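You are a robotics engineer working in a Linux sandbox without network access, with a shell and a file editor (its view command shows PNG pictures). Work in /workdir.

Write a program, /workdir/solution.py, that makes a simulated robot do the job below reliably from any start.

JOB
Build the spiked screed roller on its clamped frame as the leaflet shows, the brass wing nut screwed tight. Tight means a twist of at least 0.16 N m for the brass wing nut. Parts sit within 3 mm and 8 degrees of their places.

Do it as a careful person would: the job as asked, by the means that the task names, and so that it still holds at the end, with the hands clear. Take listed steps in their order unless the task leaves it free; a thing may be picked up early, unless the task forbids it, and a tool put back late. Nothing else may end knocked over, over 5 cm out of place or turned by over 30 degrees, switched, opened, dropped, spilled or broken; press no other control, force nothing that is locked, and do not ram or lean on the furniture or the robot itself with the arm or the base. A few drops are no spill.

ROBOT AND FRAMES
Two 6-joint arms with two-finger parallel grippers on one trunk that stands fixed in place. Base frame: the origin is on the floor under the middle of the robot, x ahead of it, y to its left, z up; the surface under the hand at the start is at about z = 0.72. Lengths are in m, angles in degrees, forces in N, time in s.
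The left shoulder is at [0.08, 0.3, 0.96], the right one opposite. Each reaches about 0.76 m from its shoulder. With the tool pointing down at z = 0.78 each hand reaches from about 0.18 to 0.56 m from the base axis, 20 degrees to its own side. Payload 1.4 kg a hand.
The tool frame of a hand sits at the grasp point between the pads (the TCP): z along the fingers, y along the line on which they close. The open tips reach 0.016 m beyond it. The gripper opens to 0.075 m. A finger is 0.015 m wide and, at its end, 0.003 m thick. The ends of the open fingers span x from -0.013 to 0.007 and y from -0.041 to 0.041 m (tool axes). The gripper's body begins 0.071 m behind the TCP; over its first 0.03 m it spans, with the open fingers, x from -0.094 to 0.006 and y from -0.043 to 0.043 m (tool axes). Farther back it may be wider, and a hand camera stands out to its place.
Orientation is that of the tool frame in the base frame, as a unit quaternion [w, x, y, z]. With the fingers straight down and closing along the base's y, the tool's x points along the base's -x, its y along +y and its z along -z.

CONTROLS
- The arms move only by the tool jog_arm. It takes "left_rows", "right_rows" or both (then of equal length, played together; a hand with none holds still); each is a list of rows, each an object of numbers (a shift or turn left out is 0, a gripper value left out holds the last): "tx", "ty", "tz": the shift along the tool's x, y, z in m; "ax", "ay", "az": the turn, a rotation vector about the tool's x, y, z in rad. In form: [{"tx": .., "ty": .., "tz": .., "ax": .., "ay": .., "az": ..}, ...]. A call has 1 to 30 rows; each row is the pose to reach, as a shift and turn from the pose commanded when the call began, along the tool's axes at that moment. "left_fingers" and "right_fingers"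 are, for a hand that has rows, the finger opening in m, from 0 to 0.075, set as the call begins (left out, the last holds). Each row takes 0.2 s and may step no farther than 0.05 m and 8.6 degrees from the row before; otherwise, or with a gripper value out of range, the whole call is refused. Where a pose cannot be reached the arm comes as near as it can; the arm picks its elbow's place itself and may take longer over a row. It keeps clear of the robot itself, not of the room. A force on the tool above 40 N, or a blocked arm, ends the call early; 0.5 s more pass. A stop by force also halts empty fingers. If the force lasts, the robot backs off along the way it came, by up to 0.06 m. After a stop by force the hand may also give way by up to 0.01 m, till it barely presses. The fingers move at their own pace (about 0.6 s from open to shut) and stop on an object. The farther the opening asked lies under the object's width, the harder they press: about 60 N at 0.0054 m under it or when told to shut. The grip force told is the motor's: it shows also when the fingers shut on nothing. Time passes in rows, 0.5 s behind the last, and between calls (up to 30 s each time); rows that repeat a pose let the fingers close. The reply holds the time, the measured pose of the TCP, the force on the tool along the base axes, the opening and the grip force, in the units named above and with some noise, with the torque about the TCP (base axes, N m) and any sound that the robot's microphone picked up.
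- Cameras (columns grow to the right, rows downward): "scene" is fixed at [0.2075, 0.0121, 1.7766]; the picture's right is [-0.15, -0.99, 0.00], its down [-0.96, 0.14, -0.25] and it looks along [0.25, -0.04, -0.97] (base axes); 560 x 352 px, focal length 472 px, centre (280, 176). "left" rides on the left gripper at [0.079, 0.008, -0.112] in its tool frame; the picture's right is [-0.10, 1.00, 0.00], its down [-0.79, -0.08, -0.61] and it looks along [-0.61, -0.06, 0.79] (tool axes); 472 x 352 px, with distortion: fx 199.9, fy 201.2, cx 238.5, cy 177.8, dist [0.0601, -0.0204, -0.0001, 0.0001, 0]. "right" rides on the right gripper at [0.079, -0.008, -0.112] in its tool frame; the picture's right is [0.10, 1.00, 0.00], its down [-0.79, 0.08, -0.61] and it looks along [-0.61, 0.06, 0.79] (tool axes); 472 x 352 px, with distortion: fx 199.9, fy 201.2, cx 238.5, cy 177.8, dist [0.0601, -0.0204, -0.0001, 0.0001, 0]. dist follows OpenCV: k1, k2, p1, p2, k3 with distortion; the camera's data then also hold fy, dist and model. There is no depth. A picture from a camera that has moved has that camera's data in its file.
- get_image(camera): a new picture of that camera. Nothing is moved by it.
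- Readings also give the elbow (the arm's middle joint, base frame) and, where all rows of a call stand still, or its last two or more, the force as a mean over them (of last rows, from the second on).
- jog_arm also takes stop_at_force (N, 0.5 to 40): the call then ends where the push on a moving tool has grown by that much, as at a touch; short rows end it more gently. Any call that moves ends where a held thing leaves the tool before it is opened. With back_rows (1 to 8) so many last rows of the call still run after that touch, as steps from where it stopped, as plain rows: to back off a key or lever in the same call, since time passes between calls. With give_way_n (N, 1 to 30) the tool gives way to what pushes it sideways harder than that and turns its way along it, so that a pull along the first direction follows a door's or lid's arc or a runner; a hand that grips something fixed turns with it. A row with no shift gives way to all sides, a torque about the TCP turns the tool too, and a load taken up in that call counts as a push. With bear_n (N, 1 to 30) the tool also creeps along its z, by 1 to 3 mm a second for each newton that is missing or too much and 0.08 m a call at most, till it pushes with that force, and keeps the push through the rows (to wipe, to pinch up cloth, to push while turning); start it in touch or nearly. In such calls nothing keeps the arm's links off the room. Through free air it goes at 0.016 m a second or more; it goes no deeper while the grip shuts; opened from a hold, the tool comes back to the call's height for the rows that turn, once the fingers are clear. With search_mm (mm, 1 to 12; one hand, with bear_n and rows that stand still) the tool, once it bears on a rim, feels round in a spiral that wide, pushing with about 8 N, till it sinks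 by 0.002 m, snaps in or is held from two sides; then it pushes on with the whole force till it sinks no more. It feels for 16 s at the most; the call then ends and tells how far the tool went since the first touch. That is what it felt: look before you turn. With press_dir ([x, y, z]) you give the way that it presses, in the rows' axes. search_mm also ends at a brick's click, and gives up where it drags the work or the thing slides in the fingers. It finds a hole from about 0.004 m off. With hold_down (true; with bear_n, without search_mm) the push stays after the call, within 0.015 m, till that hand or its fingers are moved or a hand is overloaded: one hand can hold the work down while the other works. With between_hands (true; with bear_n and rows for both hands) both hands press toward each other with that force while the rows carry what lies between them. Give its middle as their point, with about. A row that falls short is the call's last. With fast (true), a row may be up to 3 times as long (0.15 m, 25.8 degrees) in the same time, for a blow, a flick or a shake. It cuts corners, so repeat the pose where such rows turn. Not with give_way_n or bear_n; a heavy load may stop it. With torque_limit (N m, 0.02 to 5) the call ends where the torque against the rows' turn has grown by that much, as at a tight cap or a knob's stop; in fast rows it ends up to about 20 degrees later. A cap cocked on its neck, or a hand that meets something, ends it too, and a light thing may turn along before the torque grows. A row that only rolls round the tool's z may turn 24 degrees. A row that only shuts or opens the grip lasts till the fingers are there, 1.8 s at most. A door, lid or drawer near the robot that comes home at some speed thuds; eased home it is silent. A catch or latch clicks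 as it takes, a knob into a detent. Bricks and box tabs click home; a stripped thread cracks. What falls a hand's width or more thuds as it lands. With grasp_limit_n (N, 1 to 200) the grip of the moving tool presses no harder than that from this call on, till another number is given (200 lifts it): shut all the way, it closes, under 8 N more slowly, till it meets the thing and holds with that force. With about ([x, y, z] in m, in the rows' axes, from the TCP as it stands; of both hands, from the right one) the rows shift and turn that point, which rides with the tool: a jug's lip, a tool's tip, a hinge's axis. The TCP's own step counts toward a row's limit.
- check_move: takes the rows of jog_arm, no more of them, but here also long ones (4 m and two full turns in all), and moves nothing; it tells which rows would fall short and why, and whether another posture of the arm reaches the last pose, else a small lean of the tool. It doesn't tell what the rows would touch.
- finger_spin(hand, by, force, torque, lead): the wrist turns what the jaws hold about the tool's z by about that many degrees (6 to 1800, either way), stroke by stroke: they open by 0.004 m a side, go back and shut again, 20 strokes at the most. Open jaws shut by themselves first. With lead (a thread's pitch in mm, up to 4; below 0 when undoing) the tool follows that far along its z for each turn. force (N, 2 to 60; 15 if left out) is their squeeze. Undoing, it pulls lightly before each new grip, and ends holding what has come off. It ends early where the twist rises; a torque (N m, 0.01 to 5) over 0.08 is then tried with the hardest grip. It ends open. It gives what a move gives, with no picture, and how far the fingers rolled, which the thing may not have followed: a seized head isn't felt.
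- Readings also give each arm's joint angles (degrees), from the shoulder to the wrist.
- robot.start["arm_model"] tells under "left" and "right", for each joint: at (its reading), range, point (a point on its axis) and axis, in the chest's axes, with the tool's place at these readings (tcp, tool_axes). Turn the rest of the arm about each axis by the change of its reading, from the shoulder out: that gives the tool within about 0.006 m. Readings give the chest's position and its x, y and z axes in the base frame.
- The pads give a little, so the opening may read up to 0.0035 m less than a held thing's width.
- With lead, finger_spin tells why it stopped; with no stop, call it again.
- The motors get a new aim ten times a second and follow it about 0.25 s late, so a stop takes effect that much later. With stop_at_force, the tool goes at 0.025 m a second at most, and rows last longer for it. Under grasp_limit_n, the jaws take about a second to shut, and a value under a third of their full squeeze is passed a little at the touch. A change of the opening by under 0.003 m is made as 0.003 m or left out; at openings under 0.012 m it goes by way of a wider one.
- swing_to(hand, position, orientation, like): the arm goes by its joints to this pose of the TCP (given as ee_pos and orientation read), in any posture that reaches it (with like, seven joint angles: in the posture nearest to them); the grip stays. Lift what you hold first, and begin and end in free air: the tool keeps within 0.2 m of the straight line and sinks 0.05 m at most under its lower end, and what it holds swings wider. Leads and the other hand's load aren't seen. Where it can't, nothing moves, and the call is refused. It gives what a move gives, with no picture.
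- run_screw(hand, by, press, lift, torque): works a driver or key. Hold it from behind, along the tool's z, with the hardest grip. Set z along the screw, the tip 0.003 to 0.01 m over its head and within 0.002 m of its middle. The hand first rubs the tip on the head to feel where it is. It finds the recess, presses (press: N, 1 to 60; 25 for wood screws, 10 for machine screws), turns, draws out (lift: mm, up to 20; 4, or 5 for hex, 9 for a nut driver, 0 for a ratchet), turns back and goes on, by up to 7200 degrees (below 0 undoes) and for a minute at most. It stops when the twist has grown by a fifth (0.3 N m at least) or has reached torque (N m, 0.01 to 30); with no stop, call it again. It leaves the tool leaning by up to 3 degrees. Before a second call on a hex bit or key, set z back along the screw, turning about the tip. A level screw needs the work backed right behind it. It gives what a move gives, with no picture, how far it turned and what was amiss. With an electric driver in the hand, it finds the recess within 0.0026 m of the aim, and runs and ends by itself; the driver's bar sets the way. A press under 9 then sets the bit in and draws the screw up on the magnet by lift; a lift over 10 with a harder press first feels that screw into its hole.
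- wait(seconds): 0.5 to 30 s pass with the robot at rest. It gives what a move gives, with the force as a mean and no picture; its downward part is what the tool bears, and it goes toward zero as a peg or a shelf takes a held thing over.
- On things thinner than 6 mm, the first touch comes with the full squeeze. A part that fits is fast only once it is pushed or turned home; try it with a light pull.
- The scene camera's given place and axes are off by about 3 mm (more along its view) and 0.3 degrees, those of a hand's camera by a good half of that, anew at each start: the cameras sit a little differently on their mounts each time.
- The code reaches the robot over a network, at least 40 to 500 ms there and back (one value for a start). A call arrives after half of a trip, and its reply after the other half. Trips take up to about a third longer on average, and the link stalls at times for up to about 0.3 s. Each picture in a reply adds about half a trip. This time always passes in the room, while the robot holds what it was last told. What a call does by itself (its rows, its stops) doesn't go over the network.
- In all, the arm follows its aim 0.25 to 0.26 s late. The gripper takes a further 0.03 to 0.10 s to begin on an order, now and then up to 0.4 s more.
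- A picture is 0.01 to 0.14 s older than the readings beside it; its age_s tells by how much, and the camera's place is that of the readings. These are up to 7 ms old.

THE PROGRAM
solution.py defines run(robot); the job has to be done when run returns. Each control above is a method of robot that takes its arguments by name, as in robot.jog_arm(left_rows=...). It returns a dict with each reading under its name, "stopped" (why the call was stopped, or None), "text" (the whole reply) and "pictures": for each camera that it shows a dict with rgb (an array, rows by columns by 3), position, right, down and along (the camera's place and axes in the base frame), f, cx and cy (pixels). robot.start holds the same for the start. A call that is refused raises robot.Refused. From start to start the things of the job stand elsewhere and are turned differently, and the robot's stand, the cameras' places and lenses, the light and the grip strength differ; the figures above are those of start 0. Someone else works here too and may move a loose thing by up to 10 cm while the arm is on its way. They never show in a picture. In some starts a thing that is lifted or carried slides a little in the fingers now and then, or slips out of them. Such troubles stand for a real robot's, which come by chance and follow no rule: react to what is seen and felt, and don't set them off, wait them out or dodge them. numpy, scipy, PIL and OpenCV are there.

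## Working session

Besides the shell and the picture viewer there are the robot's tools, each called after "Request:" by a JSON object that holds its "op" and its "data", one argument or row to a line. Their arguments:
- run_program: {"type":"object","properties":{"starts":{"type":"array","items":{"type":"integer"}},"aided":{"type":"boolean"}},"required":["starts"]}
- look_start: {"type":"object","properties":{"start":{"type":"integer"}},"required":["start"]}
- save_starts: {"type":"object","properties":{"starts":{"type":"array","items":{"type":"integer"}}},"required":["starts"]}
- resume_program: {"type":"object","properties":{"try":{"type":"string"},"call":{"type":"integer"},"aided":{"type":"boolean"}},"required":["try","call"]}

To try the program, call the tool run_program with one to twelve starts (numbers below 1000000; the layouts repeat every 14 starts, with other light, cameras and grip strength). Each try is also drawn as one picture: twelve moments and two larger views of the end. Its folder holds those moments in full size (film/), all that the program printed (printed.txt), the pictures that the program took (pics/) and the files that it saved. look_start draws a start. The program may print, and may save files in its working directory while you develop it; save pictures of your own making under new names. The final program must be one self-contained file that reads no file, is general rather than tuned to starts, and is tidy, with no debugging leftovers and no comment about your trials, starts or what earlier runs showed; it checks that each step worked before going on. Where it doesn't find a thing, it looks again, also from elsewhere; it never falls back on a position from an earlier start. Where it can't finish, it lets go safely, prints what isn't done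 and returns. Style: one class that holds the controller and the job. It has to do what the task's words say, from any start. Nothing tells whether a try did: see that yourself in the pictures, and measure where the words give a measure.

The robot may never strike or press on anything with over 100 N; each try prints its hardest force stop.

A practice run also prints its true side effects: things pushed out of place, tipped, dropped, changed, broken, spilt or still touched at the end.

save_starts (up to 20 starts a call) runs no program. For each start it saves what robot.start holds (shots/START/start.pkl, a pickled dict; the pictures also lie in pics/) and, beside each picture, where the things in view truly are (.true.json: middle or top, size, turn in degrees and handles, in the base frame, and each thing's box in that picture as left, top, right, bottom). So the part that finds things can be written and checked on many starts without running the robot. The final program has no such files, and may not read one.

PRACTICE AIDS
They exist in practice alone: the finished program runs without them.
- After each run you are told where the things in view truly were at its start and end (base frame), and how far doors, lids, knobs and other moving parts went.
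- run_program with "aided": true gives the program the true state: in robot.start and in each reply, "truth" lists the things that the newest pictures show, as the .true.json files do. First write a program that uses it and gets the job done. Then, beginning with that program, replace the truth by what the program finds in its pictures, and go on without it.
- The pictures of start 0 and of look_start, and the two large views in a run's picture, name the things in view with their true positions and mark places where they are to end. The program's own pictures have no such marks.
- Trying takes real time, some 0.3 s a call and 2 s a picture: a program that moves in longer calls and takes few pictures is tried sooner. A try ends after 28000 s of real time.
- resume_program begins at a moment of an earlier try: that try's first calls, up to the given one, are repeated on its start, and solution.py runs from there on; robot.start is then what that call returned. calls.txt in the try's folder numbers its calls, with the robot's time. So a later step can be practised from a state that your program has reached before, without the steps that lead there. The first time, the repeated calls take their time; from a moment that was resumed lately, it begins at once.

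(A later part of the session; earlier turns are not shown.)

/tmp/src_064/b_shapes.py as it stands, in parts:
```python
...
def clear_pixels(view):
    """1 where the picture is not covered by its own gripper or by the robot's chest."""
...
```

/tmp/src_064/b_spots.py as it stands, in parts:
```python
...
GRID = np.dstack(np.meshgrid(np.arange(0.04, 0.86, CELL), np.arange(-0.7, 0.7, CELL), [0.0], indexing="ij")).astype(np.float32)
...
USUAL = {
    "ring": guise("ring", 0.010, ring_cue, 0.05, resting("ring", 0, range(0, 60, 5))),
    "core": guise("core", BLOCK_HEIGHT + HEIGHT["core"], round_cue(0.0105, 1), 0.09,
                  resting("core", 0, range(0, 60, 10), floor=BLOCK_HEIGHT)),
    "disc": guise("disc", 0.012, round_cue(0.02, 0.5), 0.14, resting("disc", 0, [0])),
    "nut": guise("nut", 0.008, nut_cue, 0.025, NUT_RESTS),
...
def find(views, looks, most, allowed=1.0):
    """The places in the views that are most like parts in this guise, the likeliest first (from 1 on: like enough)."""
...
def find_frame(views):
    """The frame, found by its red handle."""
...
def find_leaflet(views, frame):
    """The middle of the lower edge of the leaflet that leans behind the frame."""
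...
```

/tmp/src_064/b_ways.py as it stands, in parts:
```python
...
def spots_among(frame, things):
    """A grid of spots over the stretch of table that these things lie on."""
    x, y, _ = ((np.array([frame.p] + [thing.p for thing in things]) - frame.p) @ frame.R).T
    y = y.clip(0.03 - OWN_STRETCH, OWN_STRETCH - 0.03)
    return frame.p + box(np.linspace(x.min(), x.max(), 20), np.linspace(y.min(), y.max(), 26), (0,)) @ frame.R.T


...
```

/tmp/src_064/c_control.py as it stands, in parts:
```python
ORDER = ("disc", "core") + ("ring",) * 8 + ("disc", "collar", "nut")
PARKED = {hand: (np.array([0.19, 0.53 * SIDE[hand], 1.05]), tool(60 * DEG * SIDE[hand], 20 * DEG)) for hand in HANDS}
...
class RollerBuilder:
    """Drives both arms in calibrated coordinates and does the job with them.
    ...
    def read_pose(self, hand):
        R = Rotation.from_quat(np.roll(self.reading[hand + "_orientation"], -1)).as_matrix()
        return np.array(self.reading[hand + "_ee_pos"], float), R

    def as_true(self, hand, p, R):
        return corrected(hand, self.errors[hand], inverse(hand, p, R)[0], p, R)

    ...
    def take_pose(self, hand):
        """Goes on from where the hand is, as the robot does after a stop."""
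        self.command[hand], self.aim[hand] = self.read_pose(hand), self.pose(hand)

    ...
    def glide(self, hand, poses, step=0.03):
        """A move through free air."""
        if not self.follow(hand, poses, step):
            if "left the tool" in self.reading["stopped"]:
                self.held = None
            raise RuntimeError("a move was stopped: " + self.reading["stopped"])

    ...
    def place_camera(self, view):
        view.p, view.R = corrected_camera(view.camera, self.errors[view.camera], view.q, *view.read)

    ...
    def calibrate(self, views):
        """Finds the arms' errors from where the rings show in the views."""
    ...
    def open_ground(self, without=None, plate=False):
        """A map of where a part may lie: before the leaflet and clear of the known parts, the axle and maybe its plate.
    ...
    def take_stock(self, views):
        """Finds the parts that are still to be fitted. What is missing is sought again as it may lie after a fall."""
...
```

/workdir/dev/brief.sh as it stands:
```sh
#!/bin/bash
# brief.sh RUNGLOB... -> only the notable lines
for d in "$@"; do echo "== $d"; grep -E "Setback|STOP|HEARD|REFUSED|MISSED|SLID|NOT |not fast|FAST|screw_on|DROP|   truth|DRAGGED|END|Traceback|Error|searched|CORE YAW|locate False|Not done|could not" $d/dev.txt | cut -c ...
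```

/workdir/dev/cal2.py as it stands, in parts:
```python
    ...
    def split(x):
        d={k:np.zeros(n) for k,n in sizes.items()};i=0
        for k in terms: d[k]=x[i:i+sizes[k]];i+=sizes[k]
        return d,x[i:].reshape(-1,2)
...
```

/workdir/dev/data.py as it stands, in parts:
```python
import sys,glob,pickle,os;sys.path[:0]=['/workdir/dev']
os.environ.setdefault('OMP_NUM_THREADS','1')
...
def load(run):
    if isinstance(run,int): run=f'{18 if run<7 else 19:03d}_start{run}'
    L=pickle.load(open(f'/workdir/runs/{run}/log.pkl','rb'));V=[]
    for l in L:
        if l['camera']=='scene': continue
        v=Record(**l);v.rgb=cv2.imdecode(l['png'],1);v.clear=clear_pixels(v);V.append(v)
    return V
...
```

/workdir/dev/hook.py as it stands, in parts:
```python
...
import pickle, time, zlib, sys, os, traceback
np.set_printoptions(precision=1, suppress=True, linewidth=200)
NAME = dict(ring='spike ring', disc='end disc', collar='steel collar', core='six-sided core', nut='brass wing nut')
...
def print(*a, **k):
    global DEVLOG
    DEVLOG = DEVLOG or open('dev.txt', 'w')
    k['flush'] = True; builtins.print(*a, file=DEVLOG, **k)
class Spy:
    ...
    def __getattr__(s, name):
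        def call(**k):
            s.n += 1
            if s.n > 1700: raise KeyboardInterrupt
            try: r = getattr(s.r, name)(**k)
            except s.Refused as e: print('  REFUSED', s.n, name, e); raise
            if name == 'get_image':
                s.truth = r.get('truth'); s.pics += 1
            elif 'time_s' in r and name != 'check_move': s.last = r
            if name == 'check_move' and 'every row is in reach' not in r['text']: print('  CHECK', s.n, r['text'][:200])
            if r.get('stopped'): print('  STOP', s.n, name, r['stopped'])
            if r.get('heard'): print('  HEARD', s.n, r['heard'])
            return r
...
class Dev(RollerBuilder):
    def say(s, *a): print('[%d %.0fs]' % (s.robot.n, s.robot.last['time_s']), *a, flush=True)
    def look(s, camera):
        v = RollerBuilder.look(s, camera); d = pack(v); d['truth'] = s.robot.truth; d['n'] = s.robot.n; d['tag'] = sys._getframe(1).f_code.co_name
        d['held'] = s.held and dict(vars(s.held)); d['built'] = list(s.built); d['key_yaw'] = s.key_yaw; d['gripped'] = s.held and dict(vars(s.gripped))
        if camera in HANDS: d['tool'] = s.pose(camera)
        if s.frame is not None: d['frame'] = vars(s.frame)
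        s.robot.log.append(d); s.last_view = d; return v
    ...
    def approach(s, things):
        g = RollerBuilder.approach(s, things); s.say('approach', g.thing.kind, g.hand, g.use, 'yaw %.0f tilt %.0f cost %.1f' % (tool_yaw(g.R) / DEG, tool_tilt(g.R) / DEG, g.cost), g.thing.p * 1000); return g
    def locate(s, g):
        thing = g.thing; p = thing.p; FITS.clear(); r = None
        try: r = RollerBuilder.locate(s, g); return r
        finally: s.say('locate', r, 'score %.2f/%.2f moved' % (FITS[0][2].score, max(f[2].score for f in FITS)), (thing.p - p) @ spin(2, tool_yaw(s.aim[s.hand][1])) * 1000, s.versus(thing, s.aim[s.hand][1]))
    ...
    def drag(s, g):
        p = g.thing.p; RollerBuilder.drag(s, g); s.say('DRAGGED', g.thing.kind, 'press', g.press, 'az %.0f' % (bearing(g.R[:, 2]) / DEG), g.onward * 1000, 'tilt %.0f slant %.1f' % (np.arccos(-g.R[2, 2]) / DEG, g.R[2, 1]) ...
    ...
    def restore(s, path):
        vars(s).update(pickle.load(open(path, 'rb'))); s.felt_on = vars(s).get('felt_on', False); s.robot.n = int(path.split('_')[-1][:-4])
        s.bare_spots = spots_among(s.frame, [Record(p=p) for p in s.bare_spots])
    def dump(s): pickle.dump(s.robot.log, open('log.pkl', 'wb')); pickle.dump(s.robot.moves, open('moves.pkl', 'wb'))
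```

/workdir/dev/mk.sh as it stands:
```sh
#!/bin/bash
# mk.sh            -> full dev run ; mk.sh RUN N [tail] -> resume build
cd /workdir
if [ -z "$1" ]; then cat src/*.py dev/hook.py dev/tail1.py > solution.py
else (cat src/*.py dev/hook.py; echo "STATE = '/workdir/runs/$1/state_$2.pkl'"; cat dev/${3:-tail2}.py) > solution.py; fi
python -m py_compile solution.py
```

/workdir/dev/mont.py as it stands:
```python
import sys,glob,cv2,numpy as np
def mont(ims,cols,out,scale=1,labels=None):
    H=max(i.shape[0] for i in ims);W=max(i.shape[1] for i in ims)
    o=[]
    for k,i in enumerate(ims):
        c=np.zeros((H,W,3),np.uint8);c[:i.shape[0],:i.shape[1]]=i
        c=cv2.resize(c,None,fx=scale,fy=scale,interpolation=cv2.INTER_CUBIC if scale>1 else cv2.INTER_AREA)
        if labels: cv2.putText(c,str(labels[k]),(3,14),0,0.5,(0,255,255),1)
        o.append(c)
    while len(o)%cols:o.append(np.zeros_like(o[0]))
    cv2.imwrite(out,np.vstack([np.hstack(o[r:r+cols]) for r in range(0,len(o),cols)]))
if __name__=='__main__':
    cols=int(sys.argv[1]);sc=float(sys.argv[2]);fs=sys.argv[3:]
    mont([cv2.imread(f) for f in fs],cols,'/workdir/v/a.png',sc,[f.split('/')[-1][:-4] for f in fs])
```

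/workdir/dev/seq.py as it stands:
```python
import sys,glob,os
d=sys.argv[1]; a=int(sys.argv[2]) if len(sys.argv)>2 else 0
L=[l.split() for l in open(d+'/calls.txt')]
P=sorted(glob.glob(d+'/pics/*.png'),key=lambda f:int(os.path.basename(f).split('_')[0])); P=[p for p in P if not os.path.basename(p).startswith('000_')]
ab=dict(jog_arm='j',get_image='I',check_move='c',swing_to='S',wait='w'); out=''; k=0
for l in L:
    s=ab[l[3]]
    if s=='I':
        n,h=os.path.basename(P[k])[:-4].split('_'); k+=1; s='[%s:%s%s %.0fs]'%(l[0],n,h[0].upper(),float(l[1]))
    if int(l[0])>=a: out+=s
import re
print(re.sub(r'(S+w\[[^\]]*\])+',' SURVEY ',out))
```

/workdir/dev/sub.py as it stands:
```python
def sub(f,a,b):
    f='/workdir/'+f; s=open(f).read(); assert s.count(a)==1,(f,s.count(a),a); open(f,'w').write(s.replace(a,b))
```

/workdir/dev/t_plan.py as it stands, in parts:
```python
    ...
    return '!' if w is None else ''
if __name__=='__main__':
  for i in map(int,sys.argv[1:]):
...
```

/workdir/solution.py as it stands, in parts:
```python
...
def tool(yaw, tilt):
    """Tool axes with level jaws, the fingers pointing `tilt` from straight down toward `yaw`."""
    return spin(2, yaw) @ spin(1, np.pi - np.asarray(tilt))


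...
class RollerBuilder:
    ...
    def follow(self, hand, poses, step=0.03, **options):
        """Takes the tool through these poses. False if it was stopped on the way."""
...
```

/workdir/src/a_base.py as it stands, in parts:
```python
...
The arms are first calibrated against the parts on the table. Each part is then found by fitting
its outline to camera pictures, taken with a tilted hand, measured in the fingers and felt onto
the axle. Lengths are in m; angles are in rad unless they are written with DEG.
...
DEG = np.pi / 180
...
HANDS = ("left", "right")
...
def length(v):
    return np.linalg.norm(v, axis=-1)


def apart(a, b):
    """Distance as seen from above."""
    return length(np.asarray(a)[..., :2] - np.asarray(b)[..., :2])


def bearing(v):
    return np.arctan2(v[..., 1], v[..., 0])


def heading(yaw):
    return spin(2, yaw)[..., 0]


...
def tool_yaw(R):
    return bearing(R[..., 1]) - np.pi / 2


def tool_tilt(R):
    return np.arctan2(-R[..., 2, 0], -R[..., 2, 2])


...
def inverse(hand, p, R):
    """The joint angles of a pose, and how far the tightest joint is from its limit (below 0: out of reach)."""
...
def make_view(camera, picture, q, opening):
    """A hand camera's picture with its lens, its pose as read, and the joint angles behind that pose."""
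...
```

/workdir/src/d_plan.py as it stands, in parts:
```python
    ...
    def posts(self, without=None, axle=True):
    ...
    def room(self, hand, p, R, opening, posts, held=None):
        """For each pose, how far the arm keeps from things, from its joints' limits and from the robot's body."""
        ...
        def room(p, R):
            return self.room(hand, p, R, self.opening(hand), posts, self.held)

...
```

```bash
cd /workdir; cat > dev/rebuild.py <<'E'
# rebuild.py RUN CALL NBUILT : state_CALL.pkl for a run of the tidy program (needs shots/START/start.pkl)
from data import *
import json
run, call, nb = sys.argv[1], int(sys.argv[2]), int(sys.argv[3]); d = '/workdir/runs/' + run
S = pickle.load(open('/workdir/shots/%s/start.pkl' % run.split('start')[1], 'rb'))
class Fake: start = S
b = RollerBuilder(Fake); mount = {}
for h in HANDS:
    v = make_view(h, S['pictures'][h], None, 0); p, R = b.read_pose(h); mount[h] = R.T @ (v.p - p), R.T @ v.R
def view_of(f, opening=0.075):
    j = json.load(open(f[:-4] + '.json')); j['rgb'] = cv2.imread(f)[..., ::-1].copy(); h = f[:-4].split('_')[-1]
    v = make_view(h, j, None, opening); R = v.R @ mount[h][1].T; p = v.p - R @ mount[h][0]; v.q = inverse(h, p, R)[0]; v.tool = p, R
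    b.place_camera(v); v.clear = clear_pixels(v); return v
if __name__ == '__main__':
    P = sorted(glob.glob(d + '/pics/*.png'), key=lambda f: int(os.path.basename(f).split('_')[0])); P = [p for p in P if not os.path.basename(p).startswith('000_')]
    L = [l.split()[3] for l in open(d + '/calls.txt')]; n = L[:L.index('check_move')].count('get_image')
    if os.path.exists(d + '/base.pkl'): vars(b).update(pickle.load(open(d + '/base.pkl', 'rb')))
    else:
        V = [view_of(f) for f in P[:n]]; cut = [i for i in range(1, n) if V[i].camera == 'left' and V[i - 1].camera == 'right'][-1]
        b.calibrate(V[:cut])
        for v in V: b.place_camera(v)
        b.frame = find_frame(V[:cut]); b.leaflet = find_leaflet(V[:cut], b.frame); b.take_stock(V); b.bare_spots = spots_among(b.frame, b.loose)
        pickle.dump({k: v for k, v in vars(b).items() if k not in ('robot', 'reading')}, open(d + '/base.pkl', 'wb'))
    b.built = list(ORDER[:nb]); b.loose = [t for t in b.loose if t.kind in ORDER[nb:]]; b.rebuilt = True
    print(b.frame.p, b.leaflet.p, [(t.kind, t.p) for t in b.loose])
    pickle.dump({k: v for k, v in vars(b).items() if k not in ('robot', 'reading')}, open(d + '/state_%d.pkl' % call, 'wb'))
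E
cat > /tmp/e.py <<'E'
import sys; sys.path.insert(0,'/workdir/dev')
from sub import sub
sub('dev/hook.py',"""        s.bare_spots = spots_among(s.frame, [Record(p=p) for p in s.bare_spots])
""","""        s.bare_spots = spots_among(s.frame, [Record(p=p) for p in s.bare_spots])
        if vars(s).pop('rebuilt', False):
            for h in HANDS:
                s.take_pose(h)
                if length(s.aim[h][0] - PARKED[h][0]) > 0.05: s.hand = h
    def settle(s, hand, *a):
        m = RollerBuilder.settle(s, hand, *a)
        if length(m) > 0.003: s.say('UNSETTLED', sys._getframe(1).f_code.co_name, m * 1000, 'lead', s.lead[hand] * 1000, 'F', s.reading[hand + '_ft_force'], 'q', s.reading[hand + '_joint angles'], s.reading['text'][-150:].replace('\\n', ' ') if 'short' in s.reading['text'] else '')
        return m
""")
E
python /tmp/e.py; sed -i 's/|DRAGGED|/|DRAGGED|UNSETTLED|/' dev/brief.sh; cd dev; time python rebuild.py 064_start306 602 12; cd ..; cat > dev/tail8.py <<'E'
def run(robot):
    b = Dev(Spy(robot)); b.restore(STATE)
    try:
        thing = b.loose[0]
        for k in range(2):
            g = b.approach([thing]); b.locate(g)
            if g.use != 'drag': break
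            b.glide(g.hand, [(g.ready, g.R)], 0.015); b.settle(g.hand); b.robot.get_image(camera='scene'); b.look(g.hand)
            print('room', vars(b.room(g.hand, np.array([g.view, g.ready, g.p, g.p + g.onward]), np.array([g.R] * 3 + [g.R]), g.opening, b.posts(thing))))
            print(b.reading['text'])
            b.drag(g); b.misses += .5
    except Exception: print(traceback.format_exc())
    b.dump(); print('END built', len(b.built), 'cpu %.0f' % time.process_time())
E
sed -i 's/precision=1,/precision=3,/' dev/tail8.py; dev/mk.sh 064_start306 602 tail8
```

```text
[ 0.39 -0.11  0.72] [ 0.55 -0.33  0.72] [('nut', array([ 0.53, -0.3 ,  0.73]))]
real	0m36.452s
user	0m35.119s
sys	0m1.893s
```

Request:
{"op": "resume_program", "data": {
  "try": "064_start306",
  "call": 602,
  "aided": true
}}

```text
start 306: the program ran to its end; ended at 1058 s after 20 calls; force stops 0; side effects: none; picture: runs/067_start306/film.png
truly, at the start (base frame, m): six-sided core middle [0.409, -0.333, 0.798], turned -142.0 degrees; spike ring middle [0.276, -0.126, 0.728], turned -67.0 degrees; spike ring middle [0.501, 0.037, 0.728], turned -25.0 degrees; spike ring middle [0.532, 0.138, 0.728], turned -85.0 degrees; spike ring middle [0.46, 0.207, 0.728], turned 7.0 degrees; spike ring middle [0.689, -0.011, 0.728], turned 147.0 degrees; spike ring middle [0.626, -0.156, 0.728], turned -40.0 degrees; spike ring middle [0.408, -0.021, 0.728], turned 17.0 degrees; end disc middle [0.356, -0.26, 0.726], turned -155.0 degrees; end disc middle [0.227, -0.209, 0.726], turned 45.0 degrees; steel collar middle [0.172, -0.146, 0.725], turned -42.0 degrees; brass wing nut middle [0.522, -0.294, 0.728], turned -92.0 degrees; peg block middle [0.409, -0.333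, 0.74], turned -142.0 degrees; short walnut block middle [0.578, 0.235, 0.73], turned -136.0 degrees; roller leaflet middle [0.62, -0.393, 0.853], turned -135.0 degrees; oak sample middle [0.207, -0.455, 0.728], turned -48.0 degrees
truly, at the end (base frame, m): spike ring middle [0.394, -0.112, 0.782], turned -123.0 degrees; spike ring middle [0.394, -0.112, 0.814], turned -3.0 degrees; spike ring middle [0.394, -0.112, 0.798], turned -63.0 degrees; spike ring middle [0.394, -0.112, 0.845], turned -63.0 degrees; spike ring middle [0.394, -0.112, 0.829], turned -3.0 degrees; spike ring middle [0.395, -0.112, 0.893], turned 116.0 degrees; spike ring middle [0.394, -0.112, 0.861], turned -3.0 degrees; spike ring middle [0.395, -0.112, 0.877], turned -64.0 degrees; end disc middle [0.395, -0.111, 0.768], turned -86.0 degrees; end disc middle [0.394, -0.112, 0.908], turned 66.0 degrees; steel collar middle [0.395, -0.112, 0.919], turned 22.0 degrees; brass wing nut middle [0.481, -0.272, 0.728], turned -94.0 degrees; peg block middle [0.405, -0.33, 0.74], turned -142.0 degrees; roller leaflet middle [0.62, -0.393, 0.853], turned -135.0 degrees; oak sample middle [0.207, -0.455, 0.728], turned -48.0 degrees; walnut sample middle [0.161, -0.515, 0.728], turned -47.0 degrees
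truly, parts that move: blue mailer left lid wing turns from 90 (shut) to 0 (open) degrees: 0 at the start, 0 to 0 on the way, 0 at the end
```

```bash
cd /workdir; cat runs/066_start306/dev.txt | cut -c1-400
```

```text
cat: runs/066_start306/dev.txt: No such file or directory
```

```bash
cd /workdir; cat runs/067_start306/dev.txt | cut -c1-500; ls runs/067_start306/pics
```

```text
[607 1033s] approach nut right drag yaw 50 tilt 50 cost 20.4 [ 526.5 -296.   728. ]
[608 1033s] locate True score 0.59/0.59 moved [1.9 1.4 0. ] vs truth [-2.9  5.3 -0. ] tilt 90/90 dyaw -2
room {'things': array([0., 0., 0., 0.]), 'joints': array([0.7, 0.8, 0.8, 0.8]), 'body': array([0.2, 0.2, 0.2, 0.2])}
time_s: 1035.2
left_ee_pos: [0.1875, 0.5326, 1.0539]
left_orientation: [0.148, -0.486, 0.855, 0.103]
left_ft_force: [0.4, -1.3, -0.5]
left_moment: [0.06, -0.03, 0.0]
left_gripper_width: 0.0296
left_grasp_force: 0.1
left_joint angles: [-60.1, -8.7, 0.0, 95.6, 72.4, 91.5, -1.2]
left_elbow: [0.0498, 0.2829, 1.221]
right_ee_pos: [0.5146, -0.3002, 0.7694]
right_orientation: [0.404, -0.379, 0.816, 0.163]
right_ft_force: [-2.0, 0.2, 0.3]
right_moment: [-0.01, 0.05, 0.03]
right_gripper_width: 0.0476
right_grasp_force: 0.1
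right_joint angles: [-11.0, 39.6, 0.0, 114.7, -8.3, 48.3, -47.5]
right_elbow: [0.2448, -0.3359, 1.1629]
right joints allow a turn about the tool's z of: [170.0, -70.0]
chest position: [-0.0001, -0.0001, 0.9601]
chest axes: [[1.0, 0.0, 0.0], [0.0, 1.0, 0.0], [0.0, 0.0, 1.0]]
[618 1050s] DRAGGED nut press 0.5 az 47 [-38.5  10.9   0. ] tilt 50 slant 0.0 [[-0.9, -0.5, -1.2], [-34.8, 9.3, -0.9]] [0.0125, 0.0484]
[621 1057s] approach nut right shift yaw -102 tilt -10 cost 14.9 [ 488.1 -282.7  728. ]
[622 1057s] locate False score 0.60/0.60 moved [-6.2 -3.7  0. ] vs truth [ 3.9 -5.  -0. ] tilt 90/90 dyaw -2
END built 12 cpu 9
659_left.json
659_left.png
665_right.json
665_right.png
667_scene.json
667_scene.png
668_right.json
668_right.png
679_right.json
679_right.png
```

```bash
cd /workdir/dev; cat > /tmp/t.py <<'E'
import sys; sys.argv=['x','064_start306','602','12']; sys.path.insert(0,'/workdir/dev')
from rebuild import *
vars(b).update(pickle.load(open(d+'/state_602.pkl','rb')))
t=b.loose[0]; np.set_printoptions(precision=1)
for n in (664,678,683,697,701,720,739,757,776,898,908):
    v=view_of(d+'/pics/%d_right.png'%n,.048); p,R=b.as_true('right',*v.tool)
    f=find([v],USUAL['nut'],2,b.open_ground(t)*(apart(GRID,t.p)<.13)); f=max(f,key=lambda x:x.score)
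    tilt=tool_tilt(R); ready=p-.06*Z*np.cos(tilt)+.07*heading(tool_yaw(R))*np.sin(tilt)
    print(n,p*1000,'yaw %.0f tilt %.0f'%(tool_yaw(R)/DEG,tilt/DEG),'nut',f.p*1000,'%.2f'%f.score, 'room',b.room('right',np.array([p,ready,ready-.028*Z]),np.array([R]*3),.048,b.posts(t)).things*1000)
print(b.leaflet.p*1000, bearing(b.leaflet.R[:,0])/DEG, b.frame.p*1000, bearing(b.frame.R[:,0])/DEG, b.block*1000)
E
python /tmp/t.py; sed -n 608,622p ../runs/064_start306/calls.txt | tr '\n' ';'; echo; sed -n 835,845p ../runs/064_start306/calls.txt | tr '\n' ';'; python mont.py 2 1.3 ../runs/067_start306/pics/66[578]*.png ../runs/064_start306/pics/664_right.png
```

```text
664 [ 472.7 -344.3  841. ] yaw 50 tilt 50 nut [ 526.5 -293.9  728. ] 0.57 room [56.7 22.9 26.5]
678 [ 447.9 -317.6  841.9] yaw 78 tilt 40 nut [ 525.8 -294.5  728. ] 0.58 room [54.6 15.5  6.8]
683 [ 476.3 -339.7  822.3] yaw 50 tilt 50 nut [ 526.7 -295.4  728. ] 0.57 room [47.3 20.1 17.2]
697 [ 474.5 -310.5  844.2] yaw -103 tilt -10 nut [ 526.8 -296.7  728. ] 0.60 room [47.6 29.5 15.4]
701 [ 474.8 -341.8  825.4] yaw 50 tilt 50 nut [ 526.6 -296.   728. ] 0.57 room [49.1 22.3 19.4]
720 [ 473.6 -342.1  823.8] yaw 50 tilt 50 nut [ 527.1 -292.9  728. ] 0.58 room [48.6 23.5 18.9]
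739 [ 474.5 -339.3  822.8] yaw 50 tilt 50 nut [ 526.8 -295.3  728. ] 0.57 room [49.2 20.9 18.5]
757 [ 476.  -341.9  825. ] yaw 50 tilt 50 nut [ 526.6 -295.4  728. ] 0.58 room [48.2 21.7 18.5]
776 [ 476.  -343.3  825.1] yaw 50 tilt 50 nut [ 526.2 -295.9  728. ] 0.57 room [47.2 22.6 17.6]
898 [ 474.1 -343.6  804.9] yaw 50 tilt 50 nut [ 526.7 -292.9  728. ] 0.58 room [38.4 22.6  8.6]
908 [ 436.1 -327.2  801.1] yaw 50 tilt 50 nut [ 486.3 -272.5  728. ] 0.55 room [40.6 33.3 10.8]
[ 547.1 -330.3  720. ] -44.41486747916689 [ 389.9 -112.8  720. ] -45.12422258855586 [ 402.9 -334.2  734. ]
608 1032.2 s get_image;609 1034.9 s jog_arm;610 1035.8 s jog_arm;611 1036.8 s jog_arm;612 1037.9 s jog_arm;613 1038.9 s jog_arm;614 1041.1 s jog_arm;615 1044.3 s jog_arm;616 1048.1 s jog_arm;617 1049.5 s jog_arm;618 1052.4 s jog_arm;619 1053.7 s jog_arm;620 1054.0 s check_move;621 1055.8 s jog_arm;622 1056.2 s get_image;
835 1473.8 s get_image;836 1476.1 s jog_arm;837 1477.1 s jog_arm;838 1479.3 s jog_arm;839 1482.3 s jog_arm;840 1485.2 s jog_arm;841 1486.7 s jog_arm;842 1489.5 s jog_arm;843 1503.2 s check_move;844 1504.2 s jog_arm;845 1504.5 s get_image;
```

View /workdir/v/a.png

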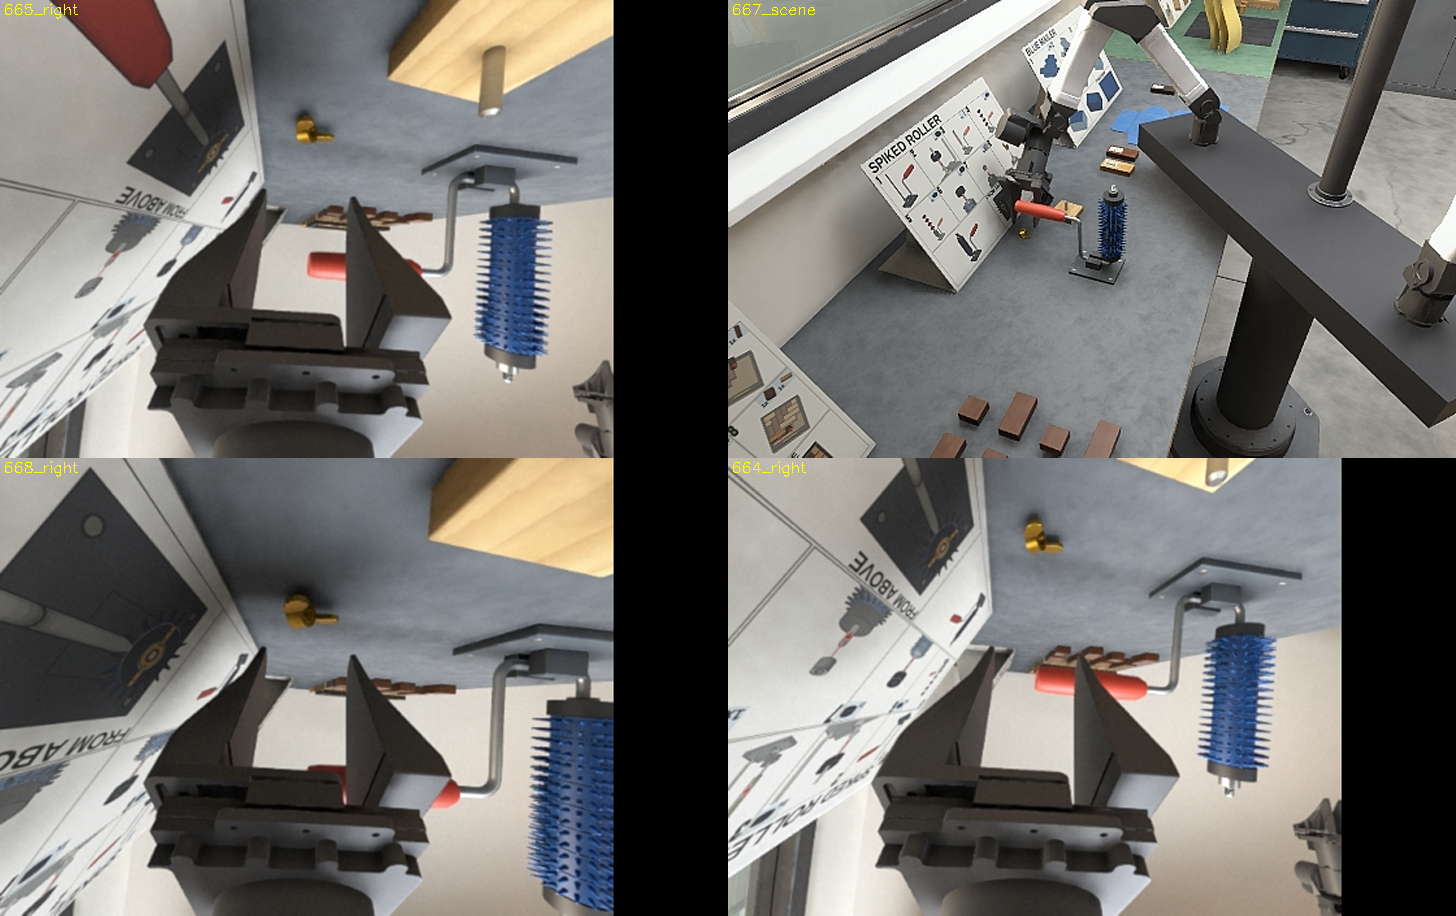

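```bash
cd /workdir; python dev/seq.py runs/064_start306 140 | cut -c1-2600; cat > /tmp/t.py <<'E'
import pickle,glob,numpy as np
from scipy.spatial.transform import Rotation
np.set_printoptions(precision=0,suppress=True,linewidth=200)
for f in sorted(glob.glob('/workdir/runs/0[4-6]*/moves.pkl')):
    M=pickle.load(open(f,'rb')); out=[]; run=0
    for m in M:
        d=(m[3][0]-m[2][0])*1000; F=np.linalg.norm(m[4]); a=np.degrees(np.linalg.norm(Rotation.from_matrix(m[2][1].T@m[3][1]).as_rotvec()))
        if np.linalg.norm(d)>12 and not (.74<m[3][0][2]<.97 and d[2]>0 and np.linalg.norm(d)<30 and run==0) : out.append((m[0],m[1][0],d,round(a),round(F),(m[3][0]*1000)))
    if out: print(f.split('/')[-2],len(M),len(out),*['\n    %s %s %s a%s F%s at %s'%o for o in out[:3]])
E
python /tmp/t.py | head -90
```

```text
w[141:166R 176s] SURVEY Sjcj[152:179R 217s]jj[155:182R 220s]jjjjjjcjjj[166:194R 234s]jjjjjjjjjjjjcj[181:211R 259s]jcj[185:215R 265s]j[187:218R 266s]jjjjjcjj[196:227R 279s]jjjjjjjjjjjjjjjjjcj[216:250R 316s]jcj[220:255R 331s]jj[223:258R 334s]jjjjcjj[231:266R 347s]jjjjjjjjjjjjcj[246:283R 376s]cj[249:287R 388s]j[251:289R 390s]jjjjjcjj[260:298R 403s]jjjjjjjjjjjjjcj[276:316R 438s]cj[279:319R 449s]jj[282:322R 452s]jjjjjjjcj[292:333R 465s]jjjjjjjjjjjjjcj[308:350R 496s]cj[311:353R 505s]jj[314:356R 508s]jjjjjcj[322:365R 520s]jjjjjjjjjjcj[335:379R 547s]cj[338:382R 555s]j[340:384R 557s]jjjjjjjjcjjj[353:398R 574s]jjjjjjjjjjjcj[367:413R 602s]cj[370:416R 609s]j[372:418R 611s]jjjjjcjjj[382:428R 625s]jjjjjjjjjjjcj[396:443R 653s]cj[399:446R 660s]j[401:449R 662s]jjjjjjcj[410:458R 677s]jjjjjjjjjcj[422:471R 702s]cj[425:474R 707s]jjj[429:478R 711s]jjjjjjcjjj[440:489R 726s]jjjjjjjjjcj[452:502R 750s]jcj[456:506R 756s]jj[459:509R 759s]jjjjjjjcj[469:519R 770s]jjj[473:523R 774s]jjjjjjjcj[483:534R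 786s]jjj[487:538R 790s]jjjjjjjcjjcjj[501:552L 816s]j[503:555L 818s]jjjjjcj[511:563L 829s]cj[514:566L 832s]jj[517:569L 835s]jjjjjjjjcjjj[530:582L 851s]jjjjjjjjjcjj[543:596L 885s]jjjjjjjjjjjjjcj[559:613L 922s]jcj[563:617L 957s]jjjjjjjjcj[574:629L 976s]cj[577:632L 979s]jj[580:635L 982s]jjjjjjjjcjj[592:647L 998s]jjjjjjjcj[602:658L 1015s]cjjcj[608:664R 1032s]jjjjjjjjjjjcj[622:678R 1056s]jcj[626:683R 1067s]jjjjjjjjjjjcj[640:697R 1094s]jcj[644:701R 1108s]jjjjjjjjjjjcj[658:716R 1133s]jcj[662:720R 1144s]jjjjjjjjjjjcj[676:734R 1183s]jcj[680:739R 1197s]jjjjjjjjjjjcj[694:753R 1235s]jcj[698:757R 1252s]jjjjjjjjjjjcj[712:772R 1290s]jcj[716:776R 1305s]jjjjjjjjjjjcj[730:791R 1345s]jcj[734:795R 1352s]cj[737:798R 1355s]cj[740:801R 1358s]cj[743:804R 1361s]cj[746:807R 1363s]cj SURVEY Sjcj[835:898R 1474s]jjjjjjjcj[845:908R 1504s]jcj[849:912R 1525s]j[851:914R 1527s]jjjjjcccccccccccccccccjjjjjjjcjjcccccjjcj[893:957R 1608s]jjjjjjjjjjcjccccccccjcj[917:982L 1671s]jccccccccjcj[930:995L 1710s]jjjjjjjjjccccjcj[947:1013L 1762s]cjjcjj[954:1020R 1807s]jjjjjjjjcjjcj[968:1035L 1868s]jcj[972:1039L 1905s]jjj[976:1043L 1909s]jjjjjjj[984:1051L 1920s]cjjjjjjjcj[995:1063L 1972s]jj[998:1066L 1976s]jjjjjcjj[1007:1075L 1988s]jjjjjjjjjjjjjjjjjjjjjjjjjjjjjjcj[1040:1108L 2041s]jcjj[1045:1113L 2047s]jjjjjjjjjjjjjjjjjjjjjjjjjjjjjjjjjjjjjjjjjjjjjjjjjjjjjjjjjjjjjjjjjjjjjjjjjjjjjjjjjjjjjjjjjjjjjjjjjjjjjjjjjjjjjjjjjjjjjjjjjjjjcj[1172:1243L 2368s]jcj
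042_start0 74 1 
    534 r [ -9.  -2. -13.] a3 F5 at [437. -38. 961.]
043_start1 316 6 
    140 r [10.  8.  9.] a4 F3 at [ 403.  -99. 1019.] 
    141 r [12.  8.  7.] a3 F3 at [ 403.  -98. 1012.] 
    142 r [ 11. -13.  -1.] a4 F6 at [ 402.  -97. 1013.]
043_start2 307 4 
    147 r [10. 11. 13.] a4 F6 at [ 451.   50. 1010.] 
    148 r [ 15. -13.   0.] a4 F3 at [ 448.   53. 1010.] 
    149 r [-10.  14.   0.] a4 F3 at [ 452.   48. 1008.]
043_start3 369 8 
    202 r [12.  6.  9.] a4 F5 at [ 398.  -99. 1018.] 
    203 r [ 12. -13.  -1.] a4 F4 at [ 397.  -97. 1018.] 
    204 r [-5. 13.  1.] a4 F3 at [ 400. -101. 1018.]
043_start4 382 5 
    156 l [13. -6.  9.] a4 F2 at [ 454.  104. 1003.] 
    157 l [ -8. -18.   0.] a4 F5 at [ 455.  107. 1003.] 
    158 l [ 9. 10.  1.] a4 F3 at [ 452.  102. 1003.]
046_start4 301 53 
    529 l [-30.   4.  83.] a8 F28 at [329. 128. 829.] 
    531 l [-33.   1.  33.] a8 F9 at [326. 124. 834.] 
    549 l [ 11.   1. -15.] a3 F2 at [320. 230. 791.]
047_start5 351 6 
    141 r [13.  4.  7.] a4 F2 at [ 450. -104. 1009.] 
    142 r [ 12. -15.   1.] a4 F4 at [ 448. -102. 1009.] 
    143 r [-6. 13. -1.] a4 F4 at [ 451. -106. 1009.]
047_start6 334 5 
    143 r [9. 9. 6.] a3 F2 at [ 454.   50. 1007.] 
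    144 r [ 16. -15.  -2.] a4 F5 at [ 451.   52. 1007.] 
    145 r [-9. 14. -1.] a4 F5 at [ 456.   47. 1007.]
047_start7 227 7 
    144 r [11.  7.  7.] a3 F6 at [ 452.  -54. 1010.] 
    145 r [ 11. -14.  -3.] a4 F5 at [ 449.  -50. 1009.] 
    146 r [-7. 14. -1.] a4 F3 at [ 452.  -55. 1009.]
047_start8 257 3 
    205 r [15.  2.  9.] a4 F1 at [ 405. -252. 1000.] 
    206 r [  6. -14.   1.] a4 F3 at [ 404. -250. 1000.] 
    207 r [-1. 13. -0.] a4 F3 at [ 405. -254. 1001.]
049_start7 128 10 
    438 r [ 12. -10.  -3.] a3 F3 at [449. -49. 935.] 
    439 r [-2. 12. -2.] a4 F3 at [453. -54. 933.] 
    466 r [ 13. -11.  -4.] a3 F2 at [450. -48. 940.]
050_start8 119 1 
    635 r [-9.  0. -8.] a3 F3 at [ 396. -239.  953.]
051_start14 402 6 
    145 r [11.  7.  7.] a4 F4 at [ 452.  -54. 1010.] 
    146 r [ 11. -13.  -2.] a4 F2 at [ 450.  -50. 1010.] 
    147 r [-6. 14. -1.] a5 F3 at [ 453.  -55. 1010.]
051_start23 359 5 
    104 r [ 13. -14.  -2.] a4 F3 at [451. 101. 936.] 
    137 r [ 19. -13.  -1.] a5 F5 at [ 452.   98. 1014.] 
    138 r [-13.  11.  -5.] a4 F5 at [ 457.   92. 1012.]
051_start24 386 8 
    135 r [10.  8.  5.] a3 F4 at [452.  -8. 997.] 
    136 r [ 11. -17.  -4.] a4 F4 at [450.  -6. 997.] 
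    137 r [-6. 15.  1.] a4 F2 at [454. -10. 998.]
051_start25 338 5 
    135 r [ 10. -14.   1.] a4 F4 at [ 402. -106. 1008.] 
    136 r [-5. 12. -0.] a4 F2 at [ 405. -111. 1007.] 
    397 l [-13. -13.  -2.] a3 F4 at [ 405. -104.  942.]
051_start26 219 4 
    137 r [11.  6.  7.] a3 F5 at [ 390. -111. 1013.] 
    138 r [ 10. -13.  -1.] a4 F3 at [ 388. -108. 1014.] 
    139 r [-6. 12. -1.] a4 F1 at [ 390. -113. 1014.]
051_start27 417 37 
    138 r [11.  8.  6.] a3 F5 at [503.  -6. 999.] 
    139 r [ 13. -17.  -3.] a5 F6 at [501.  -4. 999.] 
    140 r [-6. 17.  0.] a4 F3 at [ 504.   -9. 1000.]
052_start28 404 4 
    556 r [22. 12. 22.] a7 F4 at [444. -52. 902.] 
    875 l [ 11. -14.  26.] a6 F2 at [442. -49. 924.] 
    1095 r [20. 11. 24.] a7 F4 at [447. -54. 914.]
052_start29 1080 33 
    547 l [ 13. -19.  24.] a7 F1 at [405. -86. 907.] 
    548 l [ 17. -22.  23.] a7 F2 at [405. -85. 895.] 
    654 l [ 12. -17.  22.] a5 F9 at [411. -84. 925.]
053_start29 442 4 
    245 r [18. -5.  9.] a6 F6 at [ 401. -107.  999.] 
    246 r [-13.   5.  -9.] a4 F4 at [ 405. -112.  998.] 
    440 r [  6. -11.  -0.] a3 F3 at [396. -97. 911.]
055_start40 591 5 
    250 r [11.  6.  6.] a3 F3 at [ 391. -110. 1012.] 
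    251 r [ 11. -12.   0.] a4 F1 at [ 389. -108. 1012.] 
    252 r [-5. 13. -0.] a4 F3 at [ 391. -112. 1011.]
056_start40 103 1 
    726 r [-10.  -2. -12.] a4 F3 at [369. -99. 959.]
057_start100 396 8 
    131 r [ 9. 11. 11.] a4 F5 at [ 454.   52. 1014.] 
    132 r [ 15. -13.  -2.] a4 F3 at [ 450.   54. 1015.] 
    133 r [-10.  14.  -1.] a4 F3 at [ 454.   49. 1015.]
```

```bash
cd /workdir/dev; cat > /tmp/t.py <<'E'
import sys; sys.argv=['x','064_start306','602','12']; sys.path.insert(0,'/workdir/dev')
from rebuild import *
vars(b).update(pickle.load(open(d+'/base.pkl','rb')))
np.set_printoptions(precision=0)
for n in (443,446,449,458,471,474,478,489,502,506,509,519,523,534,538,552,555,563,566,569,582,596,613,617,629,632,635,647):
    f=glob.glob(d+'/pics/%d_*.png'%n)[0]; v=view_of(f,.048); p,R=b.as_true(v.camera,*v.tool)
    r=b.room(v.camera,p[None],R[None],.05,b.posts(axle=False)[:16])
    print(n,v.camera,p*1000,'yaw %.0f tilt %.0f'%(tool_yaw(R)/DEG,tool_tilt(R)/DEG),v.q/DEG,'body %.0f'%(r.body[0]*1000))
E
python /tmp/t.py;  sed -n 450,501p ../runs/064_start306/calls.txt | tr '\n' ';'; python mont.py 4 .8 ../runs/064_start306/pics/{506,509,519,523,534,538,552,555}_*.png
```

```text
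443 right [ 329. -145.  920.] yaw 30 tilt 35 [ 30. -12. 133.  22.  -1.  -1.] body 88
446 right [373.  26. 820.] yaw -240 tilt 10 [ 48.  46.  75.  54. -11. -73.] body 133
449 right [389.   1. 766.] yaw -240 tilt 10 [ 44.  50.  82.  44. -11. -77.] body 145
458 right [ 387. -114.  979.] yaw 42 tilt 10 [ 30.  23.  75.  70.  -4. -13.] body 208
471 right [ 330. -147.  934.] yaw 30 tilt 35 [ 30. -12. 130.  26.  -1.  -1.] body 93
474 right [651. -39. 818.] yaw 40 tilt 50 [ 21.  62.  59.   8. -15. -14.] body 242
478 right [676. -20. 764.] yaw 39 tilt 50 [ 22.  78.  39.  12. -14. -13.] body 234
489 right [ 379. -115.  976.] yaw 11 tilt 50 [ 37. -10. 125.  16.  18.  16.] body 114
502 right [ 327. -147.  953.] yaw 30 tilt 35 [ 30. -14. 127.  30.  -1.  -1.] body 95
506 right [ 226. -246.  818.] yaw -260 tilt 40 [  -6.   -1.  150.   43.  -39. -111.] body 17
509 right [ 221. -214.  762.] yaw -260 tilt 39 [  5.  10. 158.  15. -41. -98.] body 9
519 right [ 222. -243.  856.] yaw -260 tilt 40 [  -5.   -9.  145.   55.  -40. -111.] body 24
523 right [ 219. -215.  790.] yaw -260 tilt 40 [  5.   2. 156.  26. -41. -99.] body 9
534 right [ 223. -243.  857.] yaw -260 tilt 40 [  -5.   -9.  145.   55.  -40. -111.] body 25
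538 right [ 220. -215.  789.] yaw -260 tilt 40 [  5.   2. 156.  25. -41. -98.] body 10
552 left [ 244. -140.  817.] yaw -110 tilt 45 [-59.  35. 104.   8.  33.  42.] body 42
555 left [ 237. -167.  762.] yaw -110 tilt 45 [-62.  46. 100.  -0.  32.  39.] body 28
563 left [ 230. -165.  816.] yaw -100 tilt 45 [-64.  35. 105.   0.  25.  28.] body 21
566 left [ 231. -188.  818.] yaw -100 tilt 46 [-65.  38.  99.   1.  24.  27.] body 22
569 left [ 224. -217.  761.] yaw -100 tilt 45 [-67.  50.  92.  -4.  22.  25.] body 14
582 left [ 384. -103.  971.] yaw -51 tilt 45 [-51.  24.  86.  25.   0.   1.] body 180
596 left [ 383. -104.  970.] yaw -52 tilt 45 [-51.  24.  86.  25.   0.   1.] body 179
613 left [346. -56. 961.] yaw -51 tilt 35 [-51.  18.  91.  35.  -0.   1.] body 150
617 left [199. -90. 795.] yaw -87 tilt 40 [-55.  35. 114.   3.  44.  10.] body 3
629 left [244. -92. 813.] yaw -130 tilt 45 [-53.  36. 100.  30.  44.  72.] body 43
632 left [253. -68. 813.] yaw -130 tilt 45 [-50.  34. 103.  31.  44.  76.] body 52
635 left [235. -90. 762.] yaw -130 tilt 45 [-54.  41. 106.  17.  44.  71.] body 23
647 left [ 383. -103.  967.] yaw -52 tilt 45 [-51.  24.  86.  24.  -0.   1.] body 178
450 748.5 s check_move;451 750.0 s jog_arm;452 750.4 s get_image;453 752.8 s jog_arm;454 753.1 s check_move;455 756.0 s jog_arm;456 756.3 s get_image;457 757.8 s jog_arm;458 758.8 s jog_arm;459 759.1 s get_image;460 760.3 s jog_arm;461 761.3 s jog_arm;462 762.3 s jog_arm;463 763.3 s jog_arm;464 764.3 s jog_arm;465 765.5 s jog_arm;466 767.9 s jog_arm;467 769.0 s check_move;468 770.0 s jog_arm;469 770.3 s get_image;470 771.8 s jog_arm;471 772.9 s jog_arm;472 773.9 s jog_arm;473 774.2 s get_image;474 775.7 s jog_arm;475 776.8 s jog_arm;476 777.8 s jog_arm;477 778.9 s jog_arm;478 779.8 s jog_arm;479 781.1 s jog_arm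;480 783.6 s jog_arm;481 784.7 s check_move;482 785.7 s jog_arm;483 786.0 s get_image;484 787.6 s jog_arm;485 788.6 s jog_arm;486 789.5 s jog_arm;487 789.8 s get_image;488 791.4 s jog_arm;489 792.4 s jog_arm;490 793.5 s jog_arm;491 794.5 s jog_arm;492 795.5 s jog_arm;493 796.7 s jog_arm;494 799.1 s jog_arm;495 800.2 s check_move;496 805.7 s jog_arm;497 807.1 s jog_arm;498 807.5 s check_move;499 814.3 s jog_arm;500 815.7 s jog_arm;501 816.0 s get_image;
```

View /workdir/v/a.png

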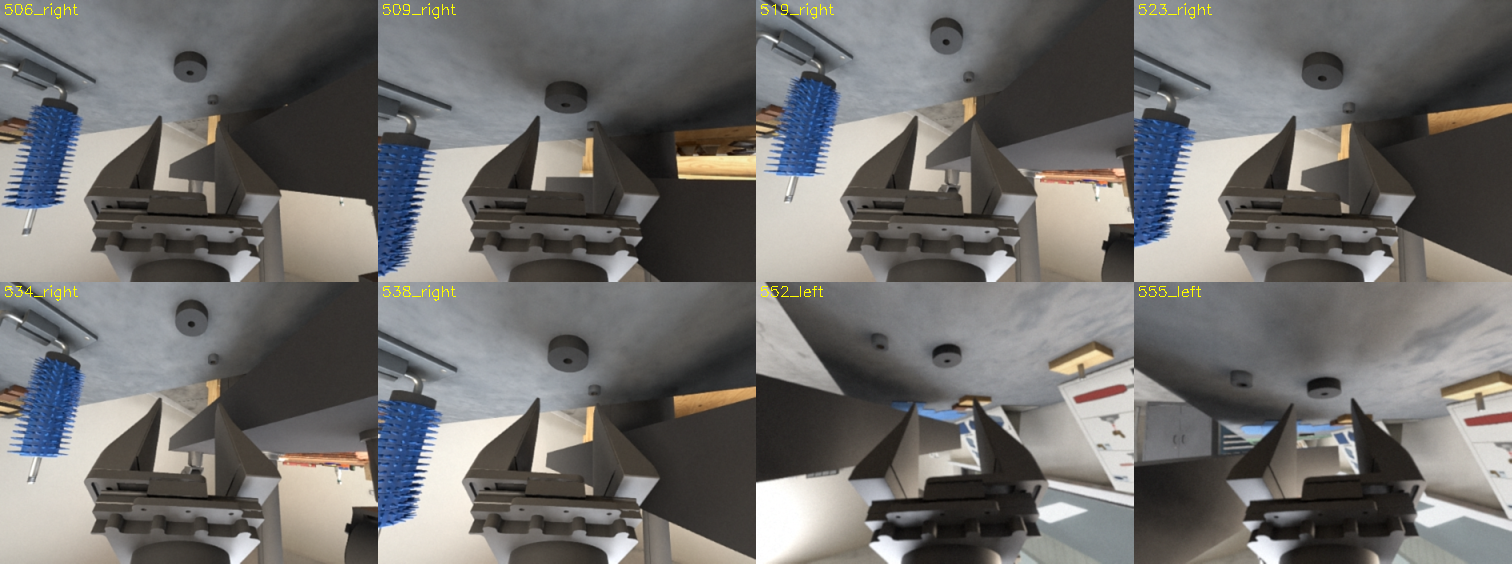

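```bash
cd /workdir; grep -rhoE ".{0,160}(short|as near|not reach|out of reach).{0,200}" runs/*/dev.txt runs/*/printed.txt 2>/dev/null | sed -E 's/[0-9]+(\.[0-9]+)?/N/g' | sort | uniq -c | sort -rn | head -20 | cut -c1-420; cat > /tmp/t.py <<'E'
import pickle,glob,numpy as np
np.set_printoptions(precision=1,suppress=True,linewidth=200)
D=[]
for f in sorted(glob.glob('/workdir/runs/0[56]*/moves.pkl')):
    for m in pickle.load(open(f,'rb')):
        p=m[3][0]
        if p[2]>1.04 and abs(p[1])>.5: D.append((m[3][0]-m[2][0])*1000)
D=np.array(D); print(len(D), np.percentile(np.linalg.norm(D,axis=1),[50,90,99,100]), D.mean(0))
E
python /tmp/t.py
```

```text
     24   CHECK N right hand would fall short: row N, N, N, N, N, N, N (row N: joint N at its end (N is at the shoulder); short by N m and N degrees; another posture of the arm reaches the last pose)
     14   CHECK N right hand would fall short: row N, N, N (row N: the arm would meet the robot's body; short by N m and N degrees; another posture of the arm reaches the last pose)
     12   CHECK N right hand would fall short: row N, N, N, N, N, N, N (row N: the arm would meet the robot's body; short by N m and N degrees; another posture of the arm reaches the last pose)
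     12   CHECK N right hand would fall short: row N, N, N, N, N, N (row N: the arm would meet the robot's body; short by N m and N degrees; another posture of the arm reaches the last pose)
     11   CHECK N right hand would fall short: row N, N, N, N, N, N, N, N, N, N, N, N, N, N, N (row N: the arm would meet the robot's body; short by N m and N degrees; another posture of the arm reac
     10   CHECK N right hand would fall short: row N, N (row N: the arm would meet the robot's body; short by N m and N degrees; no clear posture reaches the last pose from here; it does with the tool turned b
     10   CHECK N left hand would fall short: row N (row N: joint N at its end (N is at the shoulder); short by N m and N degrees; another posture of the arm reaches the last pose)
      9   CHECK N left hand would fall short: row N, N, N, N, N, N, N, N (row N: joint N at its end (N is at the shoulder); short by N m and N degrees; another posture of the arm reaches the last pose)
      9   CHECK N left hand would fall short: row N, N, N, N, N (row N: joint N at its end (N is at the shoulder); short by N m and N degrees; another posture of the arm reaches the last pose)
      9   CHECK N left hand would fall short: row N, N, N (row N: joint N at its end (N is at the shoulder); short by N m and N degrees; no clear posture reaches the last pose from here; it does with the to
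      8   CHECK N right hand would fall short: row N, N, N, N, N, N, N, N, N, N, N, N, N, N (row N: the arm would meet the robot's body; short by N m and N degrees; another posture of the arm reaches
      8   CHECK N right hand would fall short: row N, N, N, N, N, N, N, N, N (row N: joint N at its end (N is at the shoulder); short by N m and N degrees; another posture of the arm reaches the last 
      8   CHECK N left hand would fall short: row N, N, N, N, N, N (row N: joint N at its end (N is at the shoulder); short by N m and N degrees; another posture of the arm reaches the last pose)
      7   CHECK N right hand would fall short: row N (row N: the arm would meet the robot's body; short by N m and N degrees; another posture of the arm reaches the last pose)
      6   CHECK N left hand would fall short: row N (row N: the arm can't take that pose from this posture; short by N m and N degrees; another posture of the arm reaches the last pose)
      5   CHECK N right hand would fall short: row N, N, N, N, N, N, N, N, N, N, N, N, N, N, N (row N: the arm would meet the robot's body; short by N m and N degrees; another posture of the arm reach
      5   CHECK N right hand would fall short: row N, N, N, N, N, N, N, N, N, N, N, N, N, N, N (row N: the arm would meet the robot's body; short by N m and N degrees; another posture of the arm rea
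      4   CHECK N right hand would fall short: row N, N, N, N, N, N, N, N, N, N, N, N, N, N, N, N, N, N, N, N, N, N, N (row N: the arm would meet the robot's body; short by N m and N degrees;
      4   CHECK N right hand would fall short: row N, N, N, N, N, N, N, N, N (row N: the arm would meet the robot's body; short by N m and N degrees; another posture of the arm reaches the last pose)
      4   CHECK N right hand would fall short: row N, N, N, N, N (row N: the arm would meet the robot's body; short by N m and N degrees; another posture of the arm reaches the last pose)
126 [1.9 3.7 5.5 6.2] [ 0.4  0.2 -0.1]
```

```bash
cd /workdir; (cat src/*.py; cat <<'E'

def run(robot):
    np.set_printoptions(precision=4, suppress=True)
    b = RollerBuilder(robot); h = "right"
    def show(tag):
        r = b.reading; print(tag, r["stopped"], "off", (b.read_pose(h)[0] - b.command[h][0]) * 1000, [l for l in r["text"].split("\n") if not l.startswith(("left", "right_", "chest", "time"))], [k for k in r if not k.startswith(("left", "right_", "chest"))])
    R = tool(100 * DEG, 40 * DEG)
    b.follow(h, [(np.array([.3, -.3, 1.0]), tool(50 * DEG, 40 * DEG)), (np.array([.226, -.246, .83]), R)]); show("view")
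    for x in (.22, .215, .21, .205, .2, .19):
        b.follow(h, [(np.array([x, -.214, .79]), R)], 0.01); show(x)
        b.follow(h, [(np.array([x, -.214, .77]), R)], 0.01); show(x)
    b.follow(h, [(np.array([.26, -.246, .83]), R)], 0.01); show("back")
E
) > solution.py
```

```text
(no output)
```

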